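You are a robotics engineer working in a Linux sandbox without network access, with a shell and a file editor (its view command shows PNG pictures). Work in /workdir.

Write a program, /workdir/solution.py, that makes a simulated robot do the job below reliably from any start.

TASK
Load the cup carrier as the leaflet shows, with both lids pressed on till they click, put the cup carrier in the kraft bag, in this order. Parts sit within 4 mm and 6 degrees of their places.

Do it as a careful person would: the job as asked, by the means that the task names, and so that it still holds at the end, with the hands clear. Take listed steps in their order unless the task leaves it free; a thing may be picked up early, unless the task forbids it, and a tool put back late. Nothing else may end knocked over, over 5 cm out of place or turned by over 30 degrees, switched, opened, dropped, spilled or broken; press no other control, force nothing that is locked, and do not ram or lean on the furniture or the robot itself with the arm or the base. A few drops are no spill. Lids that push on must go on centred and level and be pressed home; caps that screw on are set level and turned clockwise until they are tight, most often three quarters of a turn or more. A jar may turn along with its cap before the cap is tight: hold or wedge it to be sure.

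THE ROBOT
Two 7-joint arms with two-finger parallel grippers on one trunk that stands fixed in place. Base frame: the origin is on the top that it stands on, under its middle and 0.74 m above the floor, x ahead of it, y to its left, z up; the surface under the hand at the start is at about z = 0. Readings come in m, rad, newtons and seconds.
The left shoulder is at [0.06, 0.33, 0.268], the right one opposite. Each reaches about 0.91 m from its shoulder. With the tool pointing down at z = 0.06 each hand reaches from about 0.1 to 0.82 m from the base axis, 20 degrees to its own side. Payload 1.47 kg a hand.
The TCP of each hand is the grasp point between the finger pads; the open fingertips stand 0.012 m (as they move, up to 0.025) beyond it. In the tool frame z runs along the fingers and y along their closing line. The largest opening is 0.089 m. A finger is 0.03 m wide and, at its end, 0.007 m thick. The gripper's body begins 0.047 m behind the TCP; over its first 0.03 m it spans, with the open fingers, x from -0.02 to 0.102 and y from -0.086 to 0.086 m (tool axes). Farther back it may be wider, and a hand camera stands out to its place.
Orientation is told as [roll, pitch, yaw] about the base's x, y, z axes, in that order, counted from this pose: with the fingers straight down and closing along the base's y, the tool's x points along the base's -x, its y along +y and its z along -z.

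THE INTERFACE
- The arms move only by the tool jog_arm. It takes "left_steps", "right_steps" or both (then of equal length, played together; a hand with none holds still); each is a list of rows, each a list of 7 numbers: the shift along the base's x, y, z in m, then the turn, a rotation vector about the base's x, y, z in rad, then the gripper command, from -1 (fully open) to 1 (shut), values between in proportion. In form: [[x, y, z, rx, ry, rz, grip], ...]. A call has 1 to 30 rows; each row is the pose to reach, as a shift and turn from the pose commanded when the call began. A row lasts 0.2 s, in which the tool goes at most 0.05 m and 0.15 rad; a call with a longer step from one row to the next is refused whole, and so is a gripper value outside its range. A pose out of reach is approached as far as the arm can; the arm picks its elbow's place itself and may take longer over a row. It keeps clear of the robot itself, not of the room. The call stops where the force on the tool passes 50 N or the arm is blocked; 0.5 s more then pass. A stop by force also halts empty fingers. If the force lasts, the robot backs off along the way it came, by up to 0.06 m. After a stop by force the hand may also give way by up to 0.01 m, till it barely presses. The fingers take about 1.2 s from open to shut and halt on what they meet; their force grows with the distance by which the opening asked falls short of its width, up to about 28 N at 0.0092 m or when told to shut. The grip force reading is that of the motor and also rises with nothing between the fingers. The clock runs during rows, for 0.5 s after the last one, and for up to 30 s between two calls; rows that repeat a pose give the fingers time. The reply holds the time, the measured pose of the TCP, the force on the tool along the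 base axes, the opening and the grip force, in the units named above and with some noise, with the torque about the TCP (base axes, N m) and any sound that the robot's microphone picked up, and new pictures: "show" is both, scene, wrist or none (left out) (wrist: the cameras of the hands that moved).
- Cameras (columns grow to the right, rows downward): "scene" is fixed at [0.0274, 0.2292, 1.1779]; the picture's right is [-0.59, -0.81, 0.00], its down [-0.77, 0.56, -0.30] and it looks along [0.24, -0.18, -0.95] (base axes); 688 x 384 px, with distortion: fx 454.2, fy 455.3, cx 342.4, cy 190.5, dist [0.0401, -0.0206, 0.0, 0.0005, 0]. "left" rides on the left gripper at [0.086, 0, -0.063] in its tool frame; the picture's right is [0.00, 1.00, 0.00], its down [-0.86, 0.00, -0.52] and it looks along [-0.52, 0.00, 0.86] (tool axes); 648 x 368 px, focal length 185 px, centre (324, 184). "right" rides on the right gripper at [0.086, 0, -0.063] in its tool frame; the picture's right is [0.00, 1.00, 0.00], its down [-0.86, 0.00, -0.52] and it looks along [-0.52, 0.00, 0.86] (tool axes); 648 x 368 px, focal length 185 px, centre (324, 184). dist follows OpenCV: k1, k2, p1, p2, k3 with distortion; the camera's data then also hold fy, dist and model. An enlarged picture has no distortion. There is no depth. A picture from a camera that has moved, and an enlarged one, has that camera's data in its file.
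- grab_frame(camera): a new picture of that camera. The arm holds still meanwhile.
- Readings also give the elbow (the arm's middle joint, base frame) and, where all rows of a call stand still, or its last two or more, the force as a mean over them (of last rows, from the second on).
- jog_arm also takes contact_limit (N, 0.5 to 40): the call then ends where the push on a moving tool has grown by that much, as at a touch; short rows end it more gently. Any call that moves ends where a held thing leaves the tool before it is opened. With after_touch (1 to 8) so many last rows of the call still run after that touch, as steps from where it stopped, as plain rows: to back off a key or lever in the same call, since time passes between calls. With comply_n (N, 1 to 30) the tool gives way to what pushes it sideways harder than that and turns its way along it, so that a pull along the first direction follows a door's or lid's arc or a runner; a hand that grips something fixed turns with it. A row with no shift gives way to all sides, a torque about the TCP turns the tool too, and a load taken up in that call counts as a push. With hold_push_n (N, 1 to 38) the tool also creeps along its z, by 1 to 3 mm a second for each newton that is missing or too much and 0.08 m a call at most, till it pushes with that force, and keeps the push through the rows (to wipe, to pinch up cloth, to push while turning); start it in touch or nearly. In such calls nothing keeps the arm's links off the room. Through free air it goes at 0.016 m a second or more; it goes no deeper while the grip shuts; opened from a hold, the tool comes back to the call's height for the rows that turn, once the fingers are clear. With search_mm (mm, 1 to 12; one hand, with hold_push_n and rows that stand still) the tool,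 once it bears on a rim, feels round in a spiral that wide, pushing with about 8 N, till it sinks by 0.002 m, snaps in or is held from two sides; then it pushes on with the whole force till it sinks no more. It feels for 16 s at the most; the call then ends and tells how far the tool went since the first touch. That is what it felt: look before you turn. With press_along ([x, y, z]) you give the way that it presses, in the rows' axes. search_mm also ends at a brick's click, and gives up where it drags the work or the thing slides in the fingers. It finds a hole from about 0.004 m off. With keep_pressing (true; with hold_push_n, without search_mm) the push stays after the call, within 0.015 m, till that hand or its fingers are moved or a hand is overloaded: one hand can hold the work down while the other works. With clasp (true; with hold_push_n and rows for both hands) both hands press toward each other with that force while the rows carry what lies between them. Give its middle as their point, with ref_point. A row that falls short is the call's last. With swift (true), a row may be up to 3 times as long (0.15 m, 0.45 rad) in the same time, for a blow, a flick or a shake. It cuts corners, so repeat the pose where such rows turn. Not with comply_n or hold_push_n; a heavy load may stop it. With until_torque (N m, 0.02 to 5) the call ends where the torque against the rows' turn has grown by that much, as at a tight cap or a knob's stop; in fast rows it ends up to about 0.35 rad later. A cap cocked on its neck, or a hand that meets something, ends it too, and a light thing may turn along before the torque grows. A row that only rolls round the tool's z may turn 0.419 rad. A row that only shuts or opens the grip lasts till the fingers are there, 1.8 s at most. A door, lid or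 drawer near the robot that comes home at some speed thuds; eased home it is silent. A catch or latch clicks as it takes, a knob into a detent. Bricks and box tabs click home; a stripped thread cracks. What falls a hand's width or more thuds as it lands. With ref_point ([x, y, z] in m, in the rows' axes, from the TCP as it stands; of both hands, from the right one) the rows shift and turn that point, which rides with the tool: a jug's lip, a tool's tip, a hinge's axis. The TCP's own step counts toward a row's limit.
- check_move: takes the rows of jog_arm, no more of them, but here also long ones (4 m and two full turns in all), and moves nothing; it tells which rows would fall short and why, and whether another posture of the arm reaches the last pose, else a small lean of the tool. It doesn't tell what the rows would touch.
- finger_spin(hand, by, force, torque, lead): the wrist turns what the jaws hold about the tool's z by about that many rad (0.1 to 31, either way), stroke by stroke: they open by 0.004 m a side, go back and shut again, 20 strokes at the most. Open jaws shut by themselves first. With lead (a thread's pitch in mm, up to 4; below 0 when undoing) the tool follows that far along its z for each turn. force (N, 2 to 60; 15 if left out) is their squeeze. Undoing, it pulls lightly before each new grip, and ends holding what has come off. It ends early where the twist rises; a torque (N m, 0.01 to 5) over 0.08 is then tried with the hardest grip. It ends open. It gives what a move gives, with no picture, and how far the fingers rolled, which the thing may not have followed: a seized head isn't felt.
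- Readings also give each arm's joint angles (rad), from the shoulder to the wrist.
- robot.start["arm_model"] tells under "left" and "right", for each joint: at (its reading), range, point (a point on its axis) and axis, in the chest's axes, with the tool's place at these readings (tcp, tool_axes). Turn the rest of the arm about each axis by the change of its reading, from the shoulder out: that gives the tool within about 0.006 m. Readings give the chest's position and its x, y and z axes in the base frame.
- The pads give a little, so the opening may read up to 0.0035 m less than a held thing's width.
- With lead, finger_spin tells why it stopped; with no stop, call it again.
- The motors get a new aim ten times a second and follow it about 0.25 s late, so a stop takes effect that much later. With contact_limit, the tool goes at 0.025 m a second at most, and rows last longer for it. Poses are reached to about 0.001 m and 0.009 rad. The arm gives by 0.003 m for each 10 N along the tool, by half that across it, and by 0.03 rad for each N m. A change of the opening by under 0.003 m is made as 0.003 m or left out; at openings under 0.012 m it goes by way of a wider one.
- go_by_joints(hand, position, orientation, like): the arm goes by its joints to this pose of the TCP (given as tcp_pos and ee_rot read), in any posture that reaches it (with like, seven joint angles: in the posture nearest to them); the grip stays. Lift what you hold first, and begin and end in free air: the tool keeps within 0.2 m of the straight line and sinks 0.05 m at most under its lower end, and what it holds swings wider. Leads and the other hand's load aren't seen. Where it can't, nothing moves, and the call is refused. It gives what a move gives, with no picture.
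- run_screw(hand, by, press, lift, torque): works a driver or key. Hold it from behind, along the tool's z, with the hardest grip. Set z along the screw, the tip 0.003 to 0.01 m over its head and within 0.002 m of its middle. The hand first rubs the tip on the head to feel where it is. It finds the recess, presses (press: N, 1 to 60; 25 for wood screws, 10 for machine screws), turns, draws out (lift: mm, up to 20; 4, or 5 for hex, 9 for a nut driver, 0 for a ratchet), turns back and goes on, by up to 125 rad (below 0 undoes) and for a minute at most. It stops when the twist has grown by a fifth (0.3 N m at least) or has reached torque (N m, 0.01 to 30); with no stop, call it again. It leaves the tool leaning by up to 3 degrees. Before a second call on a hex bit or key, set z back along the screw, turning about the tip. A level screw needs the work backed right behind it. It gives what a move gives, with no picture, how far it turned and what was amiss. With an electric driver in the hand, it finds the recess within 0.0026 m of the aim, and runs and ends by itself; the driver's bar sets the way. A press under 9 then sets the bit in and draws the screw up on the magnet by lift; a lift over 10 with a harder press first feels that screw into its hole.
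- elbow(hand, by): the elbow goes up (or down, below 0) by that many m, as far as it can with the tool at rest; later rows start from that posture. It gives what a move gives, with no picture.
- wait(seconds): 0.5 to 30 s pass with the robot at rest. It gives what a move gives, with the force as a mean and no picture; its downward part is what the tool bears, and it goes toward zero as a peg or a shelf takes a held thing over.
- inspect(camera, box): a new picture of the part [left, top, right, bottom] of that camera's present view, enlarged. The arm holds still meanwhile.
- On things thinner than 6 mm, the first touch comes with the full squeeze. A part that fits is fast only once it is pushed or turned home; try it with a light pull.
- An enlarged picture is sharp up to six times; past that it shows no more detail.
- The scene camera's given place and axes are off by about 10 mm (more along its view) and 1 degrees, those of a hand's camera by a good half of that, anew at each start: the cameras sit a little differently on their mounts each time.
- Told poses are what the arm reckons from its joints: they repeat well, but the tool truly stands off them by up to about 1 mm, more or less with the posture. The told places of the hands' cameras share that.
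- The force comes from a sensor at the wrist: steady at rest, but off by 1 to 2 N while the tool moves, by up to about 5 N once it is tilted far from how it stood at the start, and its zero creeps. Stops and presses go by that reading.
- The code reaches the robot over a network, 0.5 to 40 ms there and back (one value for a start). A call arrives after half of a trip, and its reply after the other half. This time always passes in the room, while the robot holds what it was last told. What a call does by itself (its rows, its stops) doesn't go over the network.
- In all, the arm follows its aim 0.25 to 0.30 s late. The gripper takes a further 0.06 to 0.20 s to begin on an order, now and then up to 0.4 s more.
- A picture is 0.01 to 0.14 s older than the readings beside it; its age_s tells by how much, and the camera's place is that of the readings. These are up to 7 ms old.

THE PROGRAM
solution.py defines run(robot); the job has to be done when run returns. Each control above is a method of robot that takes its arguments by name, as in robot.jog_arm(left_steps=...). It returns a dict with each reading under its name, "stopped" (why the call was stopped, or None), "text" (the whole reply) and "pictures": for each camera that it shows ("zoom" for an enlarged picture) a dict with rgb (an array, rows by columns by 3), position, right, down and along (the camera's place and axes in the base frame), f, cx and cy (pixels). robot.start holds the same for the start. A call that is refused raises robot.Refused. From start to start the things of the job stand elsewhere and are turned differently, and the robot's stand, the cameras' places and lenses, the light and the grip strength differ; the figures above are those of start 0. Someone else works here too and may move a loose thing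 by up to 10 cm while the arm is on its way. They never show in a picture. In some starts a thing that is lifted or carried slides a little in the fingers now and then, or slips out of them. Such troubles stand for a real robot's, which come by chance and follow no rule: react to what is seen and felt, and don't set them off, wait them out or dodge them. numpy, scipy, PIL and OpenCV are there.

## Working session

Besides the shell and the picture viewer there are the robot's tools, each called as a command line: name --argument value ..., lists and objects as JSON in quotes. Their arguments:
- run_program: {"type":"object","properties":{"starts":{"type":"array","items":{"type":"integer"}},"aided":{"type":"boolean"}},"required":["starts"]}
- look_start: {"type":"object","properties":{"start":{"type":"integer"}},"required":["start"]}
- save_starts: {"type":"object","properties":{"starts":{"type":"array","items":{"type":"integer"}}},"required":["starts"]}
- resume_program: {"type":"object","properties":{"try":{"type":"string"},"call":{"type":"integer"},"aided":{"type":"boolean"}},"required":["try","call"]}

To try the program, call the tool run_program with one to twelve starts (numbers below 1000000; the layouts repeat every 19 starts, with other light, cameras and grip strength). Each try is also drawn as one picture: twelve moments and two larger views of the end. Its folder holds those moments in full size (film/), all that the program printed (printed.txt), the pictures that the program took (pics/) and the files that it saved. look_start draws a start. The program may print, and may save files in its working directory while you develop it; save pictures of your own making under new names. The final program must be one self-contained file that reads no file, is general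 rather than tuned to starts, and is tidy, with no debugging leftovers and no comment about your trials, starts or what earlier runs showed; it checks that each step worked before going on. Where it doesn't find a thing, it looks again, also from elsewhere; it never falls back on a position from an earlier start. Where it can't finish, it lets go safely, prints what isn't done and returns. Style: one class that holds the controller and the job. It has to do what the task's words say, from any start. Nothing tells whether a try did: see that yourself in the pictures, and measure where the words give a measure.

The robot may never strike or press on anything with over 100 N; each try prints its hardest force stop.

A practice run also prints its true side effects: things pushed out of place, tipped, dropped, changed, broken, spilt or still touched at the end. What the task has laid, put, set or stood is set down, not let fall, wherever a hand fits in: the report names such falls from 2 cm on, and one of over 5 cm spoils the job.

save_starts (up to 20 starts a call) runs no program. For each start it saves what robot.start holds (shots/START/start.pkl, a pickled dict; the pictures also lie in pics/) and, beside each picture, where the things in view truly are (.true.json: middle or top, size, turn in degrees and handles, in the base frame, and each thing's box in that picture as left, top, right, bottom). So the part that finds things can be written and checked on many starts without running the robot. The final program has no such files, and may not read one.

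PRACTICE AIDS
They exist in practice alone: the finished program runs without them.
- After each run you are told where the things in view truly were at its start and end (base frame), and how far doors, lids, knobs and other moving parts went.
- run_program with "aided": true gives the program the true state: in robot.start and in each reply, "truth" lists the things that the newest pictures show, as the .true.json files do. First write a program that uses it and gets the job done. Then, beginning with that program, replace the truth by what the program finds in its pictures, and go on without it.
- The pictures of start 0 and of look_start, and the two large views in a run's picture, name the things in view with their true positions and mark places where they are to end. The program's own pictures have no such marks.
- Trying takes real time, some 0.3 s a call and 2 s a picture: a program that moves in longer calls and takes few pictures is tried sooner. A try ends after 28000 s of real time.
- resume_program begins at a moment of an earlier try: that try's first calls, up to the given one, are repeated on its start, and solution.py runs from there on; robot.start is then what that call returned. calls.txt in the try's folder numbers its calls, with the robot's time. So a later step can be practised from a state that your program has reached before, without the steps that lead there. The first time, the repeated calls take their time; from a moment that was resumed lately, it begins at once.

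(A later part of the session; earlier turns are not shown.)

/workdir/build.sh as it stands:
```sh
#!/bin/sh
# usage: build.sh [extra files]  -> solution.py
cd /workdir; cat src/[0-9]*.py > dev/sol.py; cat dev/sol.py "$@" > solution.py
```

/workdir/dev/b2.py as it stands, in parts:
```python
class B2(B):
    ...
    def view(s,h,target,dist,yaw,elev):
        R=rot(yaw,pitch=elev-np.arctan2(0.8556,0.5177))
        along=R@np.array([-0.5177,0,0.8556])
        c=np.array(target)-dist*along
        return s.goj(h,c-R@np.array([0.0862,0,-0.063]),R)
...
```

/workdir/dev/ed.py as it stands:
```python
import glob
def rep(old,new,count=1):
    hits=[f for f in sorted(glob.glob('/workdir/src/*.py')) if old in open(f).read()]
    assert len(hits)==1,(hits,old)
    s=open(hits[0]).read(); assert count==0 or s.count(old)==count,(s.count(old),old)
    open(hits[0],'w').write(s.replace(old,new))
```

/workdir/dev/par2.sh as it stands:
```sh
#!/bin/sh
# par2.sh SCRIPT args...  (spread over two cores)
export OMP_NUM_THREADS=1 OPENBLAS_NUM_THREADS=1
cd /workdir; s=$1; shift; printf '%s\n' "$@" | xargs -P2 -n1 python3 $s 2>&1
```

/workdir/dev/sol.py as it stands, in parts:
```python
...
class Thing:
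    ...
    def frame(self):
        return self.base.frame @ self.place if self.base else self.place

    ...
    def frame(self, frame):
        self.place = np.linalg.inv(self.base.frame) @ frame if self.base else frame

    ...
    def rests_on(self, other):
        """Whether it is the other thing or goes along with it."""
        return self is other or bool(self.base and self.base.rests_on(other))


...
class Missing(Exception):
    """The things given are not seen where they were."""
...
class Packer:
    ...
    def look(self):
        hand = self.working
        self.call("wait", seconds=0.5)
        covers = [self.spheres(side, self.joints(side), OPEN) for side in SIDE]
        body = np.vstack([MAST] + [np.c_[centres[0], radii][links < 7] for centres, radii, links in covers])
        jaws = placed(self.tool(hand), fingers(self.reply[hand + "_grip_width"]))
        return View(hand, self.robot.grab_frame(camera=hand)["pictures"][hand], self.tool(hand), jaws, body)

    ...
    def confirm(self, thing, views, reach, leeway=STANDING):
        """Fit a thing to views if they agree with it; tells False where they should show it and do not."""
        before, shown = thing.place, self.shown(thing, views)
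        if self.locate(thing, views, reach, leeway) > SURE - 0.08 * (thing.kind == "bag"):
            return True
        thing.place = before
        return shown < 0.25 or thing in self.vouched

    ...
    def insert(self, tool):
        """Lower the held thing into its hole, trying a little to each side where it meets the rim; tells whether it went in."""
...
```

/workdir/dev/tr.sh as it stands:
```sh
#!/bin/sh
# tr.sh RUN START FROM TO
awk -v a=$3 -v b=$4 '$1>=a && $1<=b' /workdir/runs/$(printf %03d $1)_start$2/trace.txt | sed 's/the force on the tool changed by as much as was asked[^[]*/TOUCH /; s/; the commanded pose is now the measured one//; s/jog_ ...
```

run_program --starts '[76,77,78,80,81,82,83,84,85,86,87,90]' --aided true

```text
start 76: the program ran to its end; ended at 584 s after 443 calls; force stops 0; side effects: none; picture: runs/048_start76/film.png
truly, at the start (base frame, m): cup carrier middle [0.266, -0.155, 0.089], turned -20.0 degrees; black tea cup middle [0.265, 0.016, 0.058], turned -67.0 degrees; syrup vial middle [0.437, 0.349, 0.035], turned 159.0 degrees; green tea cup middle [0.176, 0.115, 0.058], turned 2.0 degrees; syrup vial middle [0.171, 0.26, 0.035], turned -115.0 degrees; paper-wrapped straw middle [0.409, 0.272, 0.08], turned -74.0 degrees; paper-wrapped straw middle [0.361, 0.258, 0.08], turned -74.0 degrees; napkin bundle middle [0.289, 0.238, 0.05], turned -164.0 degrees; sip lid middle [0.406, 0.027, 0.01], turned -129.0 degrees; kraft bag middle [0.259, -0.41, 0.075]
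truly, at the end (base frame, m): cup carrier middle [0.258, -0.413, 0.089], turned -90.0 degrees; black tea cup middle [0.24, -0.36, 0.07], turned 170.0 degrees; syrup vial middle [0.296, -0.364, 0.047], turned -125.0 degrees; green tea cup middle [0.241, -0.464, 0.07], turned 2.0 degrees; syrup vial middle [0.295, -0.461, 0.047], turned 179.0 degrees; paper-wrapped straw middle [0.294, -0.331, 0.087], turned 60.0 degrees; paper-wrapped straw middle [0.295, -0.493, 0.087], turned 45.0 degrees; napkin bundle middle [0.296, -0.413, 0.057], turned -90.0 degrees; sip lid middle [0.241, -0.464, 0.132], turned 171.0 degrees; sip lid middle [0.24, -0.36, 0.132], turned 93.0 degrees; kraft bag middle [0.256, -0.409, 0.07]

start 77: the program ran to its end; ended at 597 s after 447 calls; force stops 0; side effects: none; picture: runs/048_start77/film.png
truly, at the start (base frame, m): cup carrier middle [0.315, -0.249, 0.089], turned -103.0 degrees; black tea cup middle [0.352, -0.047, 0.058], turned 69.0 degrees; syrup vial middle [0.094, 0.166, 0.035], turned -49.0 degrees; green tea cup middle [0.244, 0.286, 0.058], turned -59.0 degrees; syrup vial middle [0.365, 0.191, 0.035], turned -105.0 degrees; paper-wrapped straw middle [0.423, 0.115, 0.08], turned -84.0 degrees; paper-wrapped straw middle [0.373, 0.109, 0.08], turned -84.0 degrees; napkin bundle middle [0.298, 0.101, 0.05], turned -174.0 degrees; sip lid middle [0.075, -0.171, 0.01], turned 110.0 degrees; sip lid middle [0.24, -0.079, 0.01], turned 123.0 degrees; kraft bag middle [0.259, -0.51, 0.075]
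truly, at the end (base frame, m): cup carrier middle [0.259, -0.51, 0.089], turned 90.0 degrees; black tea cup middle [0.275, -0.561, 0.07], turned -157.0 degrees; syrup vial middle [0.222, -0.461, 0.047], turned 160.0 degrees; green tea cup middle [0.277, -0.458, 0.07], turned 179.0 degrees; syrup vial middle [0.222, -0.559, 0.047], turned 74.0 degrees; paper-wrapped straw middle [0.223, -0.43, 0.087], turned 164.0 degrees; paper-wrapped straw middle [0.221, -0.59, 0.087], turned 75.0 degrees; napkin bundle middle [0.222, -0.51, 0.057], turned -90.0 degrees; sip lid middle [0.275, -0.561, 0.132], turned 170.0 degrees; sip lid middle [0.277, -0.458, 0.132], turned -118.0 degrees; kraft bag middle [0.256, -0.512, 0.075]

start 78: the program ran to its end; ended at 707 s after 529 calls; force stops 0; side effects: none; picture: runs/048_start78/film.png
truly, at the start (base frame, m): cup carrier middle [0.355, 0.156, 0.089], turned 92.0 degrees; black tea cup middle [0.358, 0.468, 0.058], turned -86.0 degrees; syrup vial middle [0.148, 0.658, 0.035], turned 158.0 degrees; green tea cup middle [0.271, 0.47, 0.058], turned -2.0 degrees; syrup vial middle [0.083, 0.692, 0.035], turned 158.0 degrees; paper-wrapped straw middle [0.19, 0.447, 0.08], turned -117.0 degrees; paper-wrapped straw middle [0.145, 0.47, 0.08], turned -117.0 degrees; napkin bundle middle [0.078, 0.503, 0.05], turned 153.0 degrees; sip lid middle [0.236, 0.059, 0.01], turned -90.0 degrees; sip lid middle [0.146, 0.244, 0.01], turned 157.0 degrees; kraft bag middle [0.259, -0.11, 0.075]
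truly, at the end (base frame, m): cup carrier middle [0.255, -0.11, 0.089], turned 90.0 degrees; black tea cup middle [0.274, -0.162, 0.07], turned -132.0 degrees; syrup vial middle [0.218, -0.061, 0.047], turned 172.0 degrees; green tea cup middle [0.271, -0.058, 0.07], turned 14.0 degrees; syrup vial middle [0.219, -0.159, 0.047], turned -111.0 degrees; paper-wrapped straw middle [0.218, -0.191, 0.087], turned 120.0 degrees; paper-wrapped straw middle [0.22, -0.03, 0.087], turned 59.0 degrees; napkin bundle middle [0.217, -0.111, 0.057], turned -90.0 degrees; sip lid middle [0.274, -0.162, 0.132], turned 60.0 degrees; sip lid middle [0.271, -0.058, 0.132], turned 112.0 degrees; kraft bag middle [0.256, -0.107, 0.074]
shifted carrier 313
not in lid 364

start 80: the program ran to its end; ended at 686 s after 501 calls; force stops 0; side effects: none; picture: runs/048_start80/film.png
truly, at the start (base frame, m): cup carrier middle [0.37, -0.136, 0.089], turned 51.0 degrees; black tea cup middle [0.064, -0.073, 0.058], turned -42.0 degrees; syrup vial middle [0.12, 0.086, 0.035], turned 19.0 degrees; green tea cup middle [0.211, -0.102, 0.058], turned -24.0 degrees; syrup vial middle [0.24, 0.066, 0.035], turned -78.0 degrees; paper-wrapped straw middle [0.043, 0.172, 0.08], turned -60.0 degrees; paper-wrapped straw middle [0.0, 0.147, 0.08], turned -60.0 degrees; napkin bundle middle [-0.064, 0.109, 0.05], turned -150.0 degrees; sip lid middle [0.292, -0.006, 0.01], turned -129.0 degrees; sip lid middle [0.158, 0.19, 0.01], turned -42.0 degrees; kraft bag middle [0.473, -0.319, 0.075]
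truly, at the end (base frame, m): cup carrier middle [0.485, -0.311, 0.089], turned -44.0 degrees; black tea cup middle [0.436, -0.288, 0.07], turned 170.0 degrees; syrup vial middle [0.545, -0.318, 0.047], turned 80.0 degrees; green tea cup middle [0.511, -0.36, 0.07], turned -171.0 degrees; syrup vial middle [0.475, -0.251, 0.047], turned 118.0 degrees; paper-wrapped straw middle [0.452, -0.229, 0.087], turned -89.0 degrees; paper-wrapped straw middle [0.567, -0.341, 0.087], turned -89.0 degrees; napkin bundle middle [0.512, -0.283, 0.057], turned 136.0 degrees; sip lid middle [0.436, -0.288, 0.132], turned 36.0 degrees; sip lid middle [0.511, -0.36, 0.132], turned 50.0 degrees; kraft bag middle [0.469, -0.317, 0.071]
shifted carrier 192
find again straw 338

start 81: the program ran to its end; ended at 563 s after 443 calls; force stops 0; side effects: none; picture: runs/048_start81/film.png
truly, at the start (base frame, m): cup carrier middle [0.347, -0.093, 0.089], turned -12.0 degrees; black tea cup middle [0.41, 0.303, 0.058], turned -78.0 degrees; syrup vial middle [0.353, 0.426, 0.035], turned 5.0 degrees; green tea cup middle [0.205, 0.323, 0.058], turned -161.0 degrees; syrup vial middle [0.111, 0.11, 0.035], turned -77.0 degrees; paper-wrapped straw middle [0.315, 0.193, 0.08], turned -94.0 degrees; paper-wrapped straw middle [0.265, 0.196, 0.08], turned -94.0 degrees; napkin bundle middle [0.19, 0.202, 0.05], turned 176.0 degrees; sip lid middle [0.2, 0.069, 0.01], turned 85.0 degrees; sip lid middle [0.335, 0.081, 0.01], turned -120.0 degrees; kraft bag middle [0.259, -0.41, 0.075]
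truly, at the end (base frame, m): cup carrier middle [0.256, -0.41, 0.089], turned -90.0 degrees; black tea cup middle [0.239, -0.358, 0.07], turned 102.0 degrees; syrup vial middle [0.293, -0.362, 0.047], turned 65.0 degrees; green tea cup middle [0.238, -0.462, 0.07], turned 104.0 degrees; syrup vial middle [0.294, -0.459, 0.047], turned -123.0 degrees; paper-wrapped straw middle [0.293, -0.33, 0.087], turned 90.0 degrees; paper-wrapped straw middle [0.293, -0.49, 0.087], turned 60.0 degrees; napkin bundle middle [0.293, -0.41, 0.057], turned -90.0 degrees; sip lid middle [0.238, -0.462, 0.132], turned -22.0 degrees; sip lid middle [0.239, -0.358, 0.132], turned -105.0 degrees; kraft bag middle [0.255, -0.414, 0.075]

start 82: the program ran to its end; ended at 719 s after 505 calls; force stops 0; side effects: none; picture: runs/048_start82/film.png
truly, at the start (base frame, m): cup carrier middle [0.322, -0.068, 0.089], turned 141.0 degrees; black tea cup middle [0.285, 0.234, 0.058], turned -123.0 degrees; syrup vial middle [0.179, 0.235, 0.035], turned 143.0 degrees; green tea cup middle [0.388, 0.15, 0.058], turned -106.0 degrees; syrup vial middle [0.328, 0.444, 0.035], turned -121.0 degrees; paper-wrapped straw middle [0.33, 0.335, 0.08], turned -90.0 degrees; paper-wrapped straw middle [0.28, 0.335, 0.08], turned -90.0 degrees; napkin bundle middle [0.205, 0.335, 0.05], turned -180.0 degrees; sip lid middle [0.032, 0.184, 0.01], turned -131.0 degrees; sip lid middle [0.401, 0.264, 0.01], turned -3.0 degrees; kraft bag middle [0.259, -0.31, 0.075]
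truly, at the end (base frame, m): cup carrier middle [0.267, -0.313, 0.089], turned -90.0 degrees; black tea cup middle [0.25, -0.26, 0.07], turned 27.0 degrees; syrup vial middle [0.304, -0.262, 0.047], turned 8.0 degrees; green tea cup middle [0.251, -0.364, 0.07], turned -75.0 degrees; syrup vial middle [0.304, -0.361, 0.047], turned 149.0 degrees; paper-wrapped straw middle [0.304, -0.391, 0.087], turned 105.0 degrees; paper-wrapped straw middle [0.303, -0.232, 0.087], turned 150.0 degrees; napkin bundle middle [0.304, -0.312, 0.057], turned 90.0 degrees; sip lid middle [0.251, -0.364, 0.132], turned -71.0 degrees; sip lid middle [0.25, -0.26, 0.132], turned 46.0 degrees; kraft bag middle [0.256, -0.308, 0.07]
shifted carrier 154
find again lid 285

start 83: the program ran to its end; ended at 607 s after 459 calls; force stops 0; side effects: none; picture: runs/048_start83/film.png
truly, at the start (base frame, m): cup carrier middle [0.211, 0.048, 0.089], turned -129.0 degrees; black tea cup middle [0.367, 0.243, 0.058], turned 180.0 degrees; syrup vial middle [0.172, 0.553, 0.035], turned 86.0 degrees; green tea cup middle [0.335, 0.329, 0.058], turned 35.0 degrees; syrup vial middle [0.181, 0.488, 0.035], turned -119.0 degrees; paper-wrapped straw middle [0.384, 0.45, 0.08], turned -84.0 degrees; paper-wrapped straw middle [0.334, 0.445, 0.08], turned -84.0 degrees; napkin bundle middle [0.26, 0.437, 0.05], turned -174.0 degrees; sip lid middle [0.196, 0.258, 0.01], turned 57.0 degrees; sip lid middle [0.071, 0.512, 0.01], turned -144.0 degrees; kraft bag middle [0.259, -0.21, 0.075]
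truly, at the end (base frame, m): cup carrier middle [0.268, -0.211, 0.089], turned 90.0 degrees; black tea cup middle [0.284, -0.262, 0.07], turned 179.0 degrees; syrup vial middle [0.231, -0.259, 0.047], turned -110.0 degrees; green tea cup middle [0.286, -0.16, 0.07], turned 170.0 degrees; syrup vial middle [0.231, -0.162, 0.047], turned -179.0 degrees; paper-wrapped straw middle [0.233, -0.131, 0.087], turned 150.0 degrees; paper-wrapped straw middle [0.231, -0.29, 0.087], turned 148.0 degrees; napkin bundle middle [0.232, -0.211, 0.057], turned -90.0 degrees; sip lid middle [0.284, -0.262, 0.132], turned 42.0 degrees; sip lid middle [0.286, -0.16, 0.132], turned -130.0 degrees; kraft bag middle [0.257, -0.21, 0.075]
not in straw 381

start 84: the program ran to its end; ended at 590 s after 439 calls; force stops 0; side effects: none; picture: runs/048_start84/film.png
truly, at the start (base frame, m): cup carrier middle [0.325, -0.205, 0.089], turned -54.0 degrees; black tea cup middle [0.21, 0.291, 0.058], turned 32.0 degrees; syrup vial middle [0.416, 0.217, 0.035], turned 80.0 degrees; green tea cup middle [0.306, -0.016, 0.058], turned 8.0 degrees; syrup vial middle [0.415, 0.124, 0.035], turned 33.0 degrees; paper-wrapped straw middle [0.272, 0.17, 0.08], turned -102.0 degrees; paper-wrapped straw middle [0.223, 0.181, 0.08], turned -102.0 degrees; napkin bundle middle [0.15, 0.197, 0.05], turned 168.0 degrees; sip lid middle [0.164, -0.001, 0.01], turned 160.0 degrees; sip lid middle [0.29, 0.079, 0.01], turned -62.0 degrees; kraft bag middle [0.259, -0.46, 0.075]; leaflet middle [0.597, -0.086, 0.133], turned -87.0 degrees
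truly, at the end (base frame, m): cup carrier middle [0.256, -0.461, 0.089], turned 90.0 degrees; black tea cup middle [0.272, -0.512, 0.07], turned -29.0 degrees; syrup vial middle [0.219, -0.51, 0.047], turned 23.0 degrees; green tea cup middle [0.273, -0.408, 0.07], turned 53.0 degrees; syrup vial middle [0.219, -0.411, 0.047], turned -147.0 degrees; paper-wrapped straw middle [0.219, -0.38, 0.087], turned 0.0 degrees; paper-wrapped straw middle [0.219, -0.541, 0.087], turned -60.0 degrees; napkin bundle middle [0.219, -0.462, 0.057], turned 91.0 degrees; sip lid middle [0.273, -0.408, 0.132], turned -141.0 degrees; sip lid middle [0.273, -0.512, 0.132], turned -32.0 degrees; kraft bag middle [0.256, -0.461, 0.075]

start 85: the program ran to its end; ended at 569 s after 440 calls; force stops 0; side effects: none; picture: runs/048_start85/film.png
truly, at the start (base frame, m): cup carrier middle [0.32, -0.163, 0.089], turned -18.0 degrees; black tea cup middle [0.13, 0.096, 0.058], turned 106.0 degrees; syrup vial middle [0.466, 0.288, 0.035], turned -145.0 degrees; green tea cup middle [0.272, 0.108, 0.058], turned 107.0 degrees; syrup vial middle [0.485, 0.233, 0.035], turned -135.0 degrees; paper-wrapped straw middle [0.317, 0.228, 0.08], turned -90.0 degrees; paper-wrapped straw middle [0.267, 0.228, 0.08], turned -90.0 degrees; napkin bundle middle [0.192, 0.228, 0.05], turned -180.0 degrees; sip lid middle [0.352, 0.336, 0.01], turned -130.0 degrees; sip lid middle [0.027, 0.226, 0.01], turned 107.0 degrees; kraft bag middle [0.259, -0.41, 0.075]
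truly, at the end (base frame, m): cup carrier middle [0.255, -0.411, 0.089], turned 91.0 degrees; black tea cup middle [0.273, -0.463, 0.07], turned 45.0 degrees; syrup vial middle [0.218, -0.362, 0.047], turned -39.0 degrees; green tea cup middle [0.271, -0.36, 0.07], turned 168.0 degrees; syrup vial middle [0.219, -0.461, 0.047], turned 60.0 degrees; paper-wrapped straw middle [0.219, -0.332, 0.087], turned 15.0 degrees; paper-wrapped straw middle [0.219, -0.491, 0.087], turned 90.0 degrees; napkin bundle middle [0.217, -0.412, 0.057], turned 90.0 degrees; sip lid middle [0.271, -0.36, 0.132], turned -115.0 degrees; sip lid middle [0.273, -0.463, 0.132], turned -43.0 degrees; kraft bag middle [0.257, -0.41, 0.075]

start 86: the program ran to its end; ended at 621 s after 457 calls; force stops 0; side effects: none; picture: runs/048_start86/film.png
truly, at the start (base frame, m): cup carrier middle [0.189, -0.148, 0.089], turned 74.0 degrees; black tea cup middle [0.345, -0.001, 0.058], turned 6.0 degrees; syrup vial middle [0.166, 0.313, 0.035], turned 154.0 degrees; green tea cup middle [0.413, 0.236, 0.058], turned 28.0 degrees; syrup vial middle [0.106, 0.05, 0.035], turned 164.0 degrees; paper-wrapped straw middle [0.293, 0.249, 0.08], turned -85.0 degrees; paper-wrapped straw middle [0.243, 0.245, 0.08], turned -85.0 degrees; napkin bundle middle [0.168, 0.238, 0.05], turned -175.0 degrees; sip lid middle [0.326, 0.11, 0.01], turned 15.0 degrees; sip lid middle [0.396, 0.383, 0.01], turned -28.0 degrees; kraft bag middle [0.259, -0.41, 0.075]
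truly, at the end (base frame, m): cup carrier middle [0.268, -0.412, 0.089], turned -90.0 degrees; black tea cup middle [0.251, -0.36, 0.07], turned 51.0 degrees; syrup vial middle [0.305, -0.363, 0.047], turned 169.0 degrees; green tea cup middle [0.252, -0.464, 0.07], turned 45.0 degrees; syrup vial middle [0.304, -0.461, 0.047], turned 74.0 degrees; paper-wrapped straw middle [0.304, -0.332, 0.087], turned -90.0 degrees; paper-wrapped straw middle [0.304, -0.492, 0.087], turned 45.0 degrees; napkin bundle middle [0.306, -0.412, 0.057], turned -90.0 degrees; sip lid middle [0.251, -0.36, 0.132], turned 75.0 degrees; sip lid middle [0.252, -0.464, 0.132], turned -12.0 degrees; kraft bag middle [0.257, -0.411, 0.075]
not in carrier 426

start 87: the program ran to its end; ended at 577 s after 445 calls; force stops 0; side effects: none; picture: runs/048_start87/film.png
truly, at the start (base frame, m): cup carrier middle [0.228, 0.077, 0.089], turned -47.0 degrees; black tea cup middle [0.245, 0.263, 0.058], turned 172.0 degrees; syrup vial middle [0.437, 0.378, 0.035], turned -9.0 degrees; green tea cup middle [0.373, 0.625, 0.058], turned -21.0 degrees; syrup vial middle [0.018, 0.601, 0.035], turned -83.0 degrees; paper-wrapped straw middle [0.35, 0.42, 0.08], turned -108.0 degrees; paper-wrapped straw middle [0.302, 0.435, 0.08], turned -108.0 degrees; napkin bundle middle [0.231, 0.458, 0.05], turned 162.0 degrees; sip lid middle [0.346, 0.337, 0.01], turned -175.0 degrees; sip lid middle [0.352, 0.246, 0.01], turned 175.0 degrees; kraft bag middle [0.259, -0.21, 0.075]
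truly, at the end (base frame, m): cup carrier middle [0.257, -0.21, 0.089], turned -90.0 degrees; black tea cup middle [0.24, -0.159, 0.07], turned 156.0 degrees; syrup vial middle [0.293, -0.161, 0.047], turned 170.0 degrees; green tea cup middle [0.24, -0.262, 0.07], turned 116.0 degrees; syrup vial middle [0.293, -0.259, 0.047], turned 99.0 degrees; paper-wrapped straw middle [0.293, -0.291, 0.087], turned -91.0 degrees; paper-wrapped straw middle [0.293, -0.131, 0.087], turned 120.0 degrees; napkin bundle middle [0.294, -0.212, 0.057], turned 90.0 degrees; sip lid middle [0.24, -0.159, 0.132], turned 50.0 degrees; sip lid middle [0.24, -0.262, 0.132], turned 55.0 degrees; kraft bag middle [0.258, -0.21, 0.075]

start 90: the program ran to its end; ended at 632 s after 486 calls; force stops 0; side effects: none; picture: runs/048_start90/film.png
truly, at the start (base frame, m): cup carrier middle [0.147, -0.124, 0.089], turned -70.0 degrees; black tea cup middle [0.356, -0.148, 0.058], turned -57.0 degrees; syrup vial middle [0.409, 0.315, 0.035], turned 92.0 degrees; green tea cup middle [0.4, 0.098, 0.058], turned -91.0 degrees; syrup vial middle [0.158, 0.175, 0.035], turned 84.0 degrees; paper-wrapped straw middle [0.346, 0.248, 0.08], turned -88.0 degrees; paper-wrapped straw middle [0.296, 0.246, 0.08], turned -88.0 degrees; napkin bundle middle [0.221, 0.244, 0.05], turned -178.0 degrees; sip lid middle [0.24, 0.091, 0.01], turned -64.0 degrees; sip lid middle [0.242, 0.346, 0.01], turned -102.0 degrees; kraft bag middle [0.259, -0.41, 0.075]
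truly, at the end (base frame, m): cup carrier middle [0.258, -0.41, 0.089], turned -91.0 degrees; black tea cup middle [0.241, -0.358, 0.07], turned -87.0 degrees; syrup vial middle [0.295, -0.459, 0.047], turned 32.0 degrees; green tea cup middle [0.242, -0.461, 0.07], turned -60.0 degrees; syrup vial middle [0.295, -0.361, 0.047], turned -157.0 degrees; paper-wrapped straw middle [0.296, -0.331, 0.087], turned 59.0 degrees; paper-wrapped straw middle [0.294, -0.49, 0.087], turned -136.0 degrees; napkin bundle middle [0.296, -0.411, 0.057], turned -91.0 degrees; sip lid middle [0.242, -0.461, 0.132], turned -155.0 degrees; sip lid middle [0.241, -0.358, 0.132], turned 165.0 degrees; kraft bag middle [0.258, -0.41, 0.075]
find again lid 297
```

```bash
cd /workdir; for r in runs/048_*; do echo -n "${r#runs/}: "; awk '/snap.*straighten/{f=1} /snap.*advance/{if(f)printf "BAG "; f=0} f&&/multi straw/{printf "%s(q%s) ", $NF, $7} /STRAIGHTEN True/{printf "| "}' $r/trace.txt; echo; done; dev/tr.sh 48 78 345 385 | grep -v wide; dev/tr.sh 48 83 372 395| grep -v wide; dev/tr.sh 48 86 415 440| grep -v wide
```

```text
048_start76: 0.9/0(q0.87) | 0.2/0(q0.81) | BAG 0.6/0(q0.88) | 0.7/0(q0.90) | 
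048_start77: 1.1/0(q0.77) | 0.9/0(q0.93) | BAG 0.4/0(q0.83) | 0.6/0(q0.71) | 
048_start78: 3.5/4(q0.68) 1.0/0(q0.67) | 0.1/0(q0.92) | BAG 4.3/4(q0.81) 0.8/0(q0.64) | 2.9/0(q0.21) 0.2/0(q0.67) | 
048_start80: 0.3/0(q0.90) | 0.1/0(q0.87) | BAG 0.6/0(q0.76) | 5.3/5(q0.83) 3.8/4(q0.85) 1.2/0(q0.79) | 
048_start81: 0.7/0(q0.90) | 0.3/0(q0.88) | BAG 1.0/0(q0.74) | 0.9/0(q0.91) | 
048_start82: 0.2/0(q0.88) | 0.1/0(q0.89) | BAG 0.5/0(q0.81) | 0.6/0(q0.77) | 
048_start83: 1.2/0(q0.84) | 1.5/0(q0.78) | BAG 0.3/0(q0.78) | 0.7/0(q0.67) | 
048_start84: 0.9/0(q0.88) | 0.5/0(q0.88) | BAG 0.2/0(q0.81) | 0.6/0(q0.76) | 
048_start85: 0.7/0(q0.90) | 0.9/0(q0.76) | BAG 0.8/0(q0.80) | 0.2/0(q0.79) | 
048_start86: 0.9/0(q0.86) | 0.4/0(q0.91) | BAG 0.3/0(q0.76) | 0.2/0(q0.82) | 
048_start87: 0.5/0(q0.94) | 0.5/0(q0.85) | BAG 0.8/0(q0.94) | 0.5/0(q0.74) | 
048_start90: 0.7/0(q0.79) | 3.9/4(q0.85) 0.9/0(q0.87) | BAG 0.3/0(q0.77) | 0.3/0(q0.82) | 
 360   473    jog_arm None [] [286.  230.9 162.1] [-2.5, 1.6, 20.6] 0.0525
 361   475    jog_arm None [] [286.3 230.  161.9] [-3.2, 2.8, 27.8] 0.0525
 362   477    jog_arm None [] [286.7 229.5 161.4] [-4.7, 2.4, 33.9] 0.0525
 364   478   NOT IN [282.2 233.6 124.9] lean 0.2
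 364   478   MISSING []
 365   480   snap#8 advance lid
 365   480 PUT lid cup width 0.0525
 369   484    fit#140 zoom cup q 0.89 n 179 d [ 0.6 -0.3 -0.1] [ 0.2 -0.1  0. ] err [0.1 0.6 0.5] tilt 0.1/0
 370   484    fit#141 HELD lid q 0.73 d [ 0.3 -0.2 -1.5] [ 0.  -4.1 -0. ] err [-0.4  0.9  0.3] tilt 4.0/5
 374   487    fit#143 zoom cup q 0.82 n 133 d [-0.2  0.1  0. ] [-0.  0. -0.] err [0.2 0.7 0.5] tilt 0.1/0
 375   487    fit#144 HELD lid q 0.70 d [ 0.1 -0.1 -0.3] [ 0.  -0.1 -0. ] err [-0.6  1.2  0.3] tilt 0.5/1
 382   495    jog_arm None ['heard: snap'] [283.4 235.9 158.9] [-6.1, 0.8, 21.8] 0.0525
 372   456    fit#158 zoom carrier q 0.63 n 118 d [-0.7  0.4  0.7] [0.  0.  0.2] err [0.1 0.2 0.2] tilt 0.0/0
 373   456    fit#159 HELD straw q 0.72 d [ 0.9  0.2 -0.7] [ 0. -0. -0.] err [0.1 1.  0.6] tilt 0.5/1
 377   459    fit#160 zoom carrier q 0.56 n 53 d [ 0.1  0.5 -1.5] [-0.   0.  -0.5] err [ 1.1  0.1 -2. ] tilt 0.0/0
 378   459    fit#161 HELD straw q 0.87 d [ 0.9  0.  -1.9] [ 0.  -0.4 -0. ] err [-0.3  2.1  2.7] tilt 0.5/0
 381   463    stop row 10 (left hand): TOUCH [] [189.  -38.1 167.2] [0.3, 0.0, 0.6] 0.0097
 381   463   NOT IN [188.5 -35.8  15.1] lean 0.2
 381   463   MISSING []
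 382   466   snap#9 advance straw
 382   466 PUT straw carrier width 0.0097
 386   470    fit#164 zoom carrier q 0.78 n 122 d [-0.7 -0.4  0.9] [ 0.  -0.  -0.3] err [ 0.7 -0.8  0.4] tilt 0.0/0
 387   470    fit#165 HELD straw q 0.60 d [-0.9 -0.2  0.6] [-0.1  0.2  0. ] err [ 0.7 -1.2  2.3] tilt 0.4/1
 391   474    fit#168 zoom carrier q 0.81 n 89 d [0.3 0.2 0.9] [ 0.  -0.  -0.3] err [ 1.1 -0.9  0.4] tilt 0.0/0
 392   474    fit#169 HELD straw q 0.74 d [-0.3 -0.3  0.3] [0. 0. 0.] err [ 0.4 -0.2  1.6] tilt 0.0/0
 395   478    stop row 10 (left hand): TOUCH [] [188.3 -35.9 166.9] [0.1, 0.0, 0.6] 0.0097
 420   538    fit#147 HELD carrier q 0.73 d [ 3.4  0.1 -0.5] [-0.  -1.6 -0. ] err [ 0.8 -0.2  0.7] tilt 1.4/0
 424   542    fit#149 HELD carrier q 0.74 d [-0.6 -0.2 -0.1] [-0.   0.3 -0. ] err [-0.1  0.2  0.6] tilt 0.6/2
 426   551    stop row 27 (right hand): TOUCH [] [ 267.  -410.5  186.4] [0.3, 0.0, -5.9] 0.0059
 426   551   NOT IN [ 254.6 -412.4  171.1] lean 0.6
 426   551   MISSING []
 427   558   snap#12 advance carrier
 427   558 PUT carrier bag width 0.0059
 434   582    fit#151 HELD carrier q 0.66 d [-2.3  0.2  6.2] [ 0.1  1.  -0.1] err [ 0.6 -0.4  1.2] tilt 1.1/1
 438   587    fit#153 HELD carrier q 0.50 d [ 1.6 -0.   0.3] [ 0.  -0.7 -0. ] err [-0.6 -0.3  0.6] tilt 0.3/1
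 440   597    stop row 29 (right hand): TOUCH [] [ 254.9 -411.9  186. ] [0.0, -0.2, -6.1] 0.0059
```

```bash
cd /workdir; dev/tr.sh 48 78 322 365 | grep -v wide; sed -n 345,363p runs/048_start78/calls.txt | tr '\n' ';'
```

```text
 322   433    fit#131 zoom lid q 0.73 n 119 d [-0.1  0.1  0.1] [ 0. -0. -0.] err [-0.8  0.1  0.1] tilt 0.0/0
 325   440 PUT lid cup width 0.0525
 330   447    fit#133 zoom cup q 0.95 n 89 d [-0.  -0.7 -0.9] [-0.3  0.  -0. ] err [ 0.8 -1.3  0.6] tilt 0.1/0
 331   447    fit#134 HELD lid q 0.62 d [ 0.3 -0.1 -0.1] [ 0.  -0.1  0. ] err [ 0.3 -0.3  0.4] tilt 0.4/0
 335   450    fit#135 zoom cup q 0.00 n 0 d [0. 0. 0.] [0. 0. 0.] err [-1.2 -3.2  0.6] tilt 0.1/0
 336   450    fit#136 HELD lid q 0.65 d [-0.4 -0.   0.8] [-0.   0.2  0. ] err [ 0.4 -0.6 -0.1] tilt 0.4/0
 340   452    fit#137 zoom cup q 0.00 n 0 d [0. 0. 0.] [0. 0. 0.] err [-1.2 -3.2  0.6] tilt 0.1/0
 341   452    fit#138 HELD lid q 0.64 d [-0.   0.1  0.1] [-0.  0.  0.] err [-0.1  0.5 -0.2] tilt 0.3/0
 360   473    jog_arm None [] [286.  230.9 162.1] [-2.5, 1.6, 20.6] 0.0525
 361   475    jog_arm None [] [286.3 230.  161.9] [-3.2, 2.8, 27.8] 0.0525
 362   477    jog_arm None [] [286.7 229.5 161.4] [-4.7, 2.4, 33.9] 0.0525
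 364   478   NOT IN [282.2 233.6 124.9] lean 0.2
 364   478   MISSING []
 365   480   snap#8 advance lid
 365   480 PUT lid cup width 0.0525
345 456.5 s wait;346 458.1 s jog_arm;347 459.1 s wait;348 459.8 s jog_arm;349 460.6 s jog_arm;350 461.4 s jog_arm;351 462.4 s wait;352 464.2 s jog_arm;353 465.2 s wait;354 465.9 s jog_arm;355 466.7 s jog_arm;356 467.5 s jog_arm;357 468.5 s wait;358 470.3 s jog_arm;359 471.3 s wait;360 473.1 s jog_arm;361 474.8 s jog_arm;362 476.6 s jog_arm;363 477.6 s wait;
```

```bash
cd /workdir; python3 - <<'EOF'
import sys; sys.path.insert(0,'dev')
from ed import rep
rep('''        view, missing = self.look(), []
        for other in self.things:
            if not (other.base or other.kind == "leaflet" or other is self.held or np.linalg.norm(other.frame[:2, 3] - thing.frame[:2, 3]) > 0.3):
                before = other.place
                if not self.confirm(other, [view], 0.006):
                    missing.append(other)
                if not thing.rests_on(other) or other.kind == "bag" and other is not thing:
                    other.place = before
''','''        view, missing, places = self.look(), [], {other: other.place for other in self.things}
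        for other in self.things:
            if not (other.base or other.kind == "leaflet" or other is self.held or np.linalg.norm(other.frame[:2, 3] - thing.frame[:2, 3]) > 0.3):
                if not self.confirm(other, [view], 0.006):
                    missing.append(other)
                if not thing.rests_on(other) or other.kind == "bag" and other is not thing:
                    other.place = places[other]
''')
rep('''            raise Missing(thing)
        if not thing.socketed:
''','''            raise Missing(thing)
        if np.array_equal(thing.frame, before):
            # The close-up shows too little of it, and earlier ones were finer than the whole view.
            for other, place in places.items():
                other.place = place
        elif not thing.socketed:
''')
EOF
./build.sh dev/trace.py; python3 -c "import solution"; wc -l /tmp/hard.txt; cp dev/sol.py /tmp/sol_mc.py; (FULL=1 nice dev/par2.sh dev/mc.py $(cat /tmp/hard.txt) > /tmp/hard2.txt 2>&1 &)
```

```text
46 /tmp/hard.txt
```

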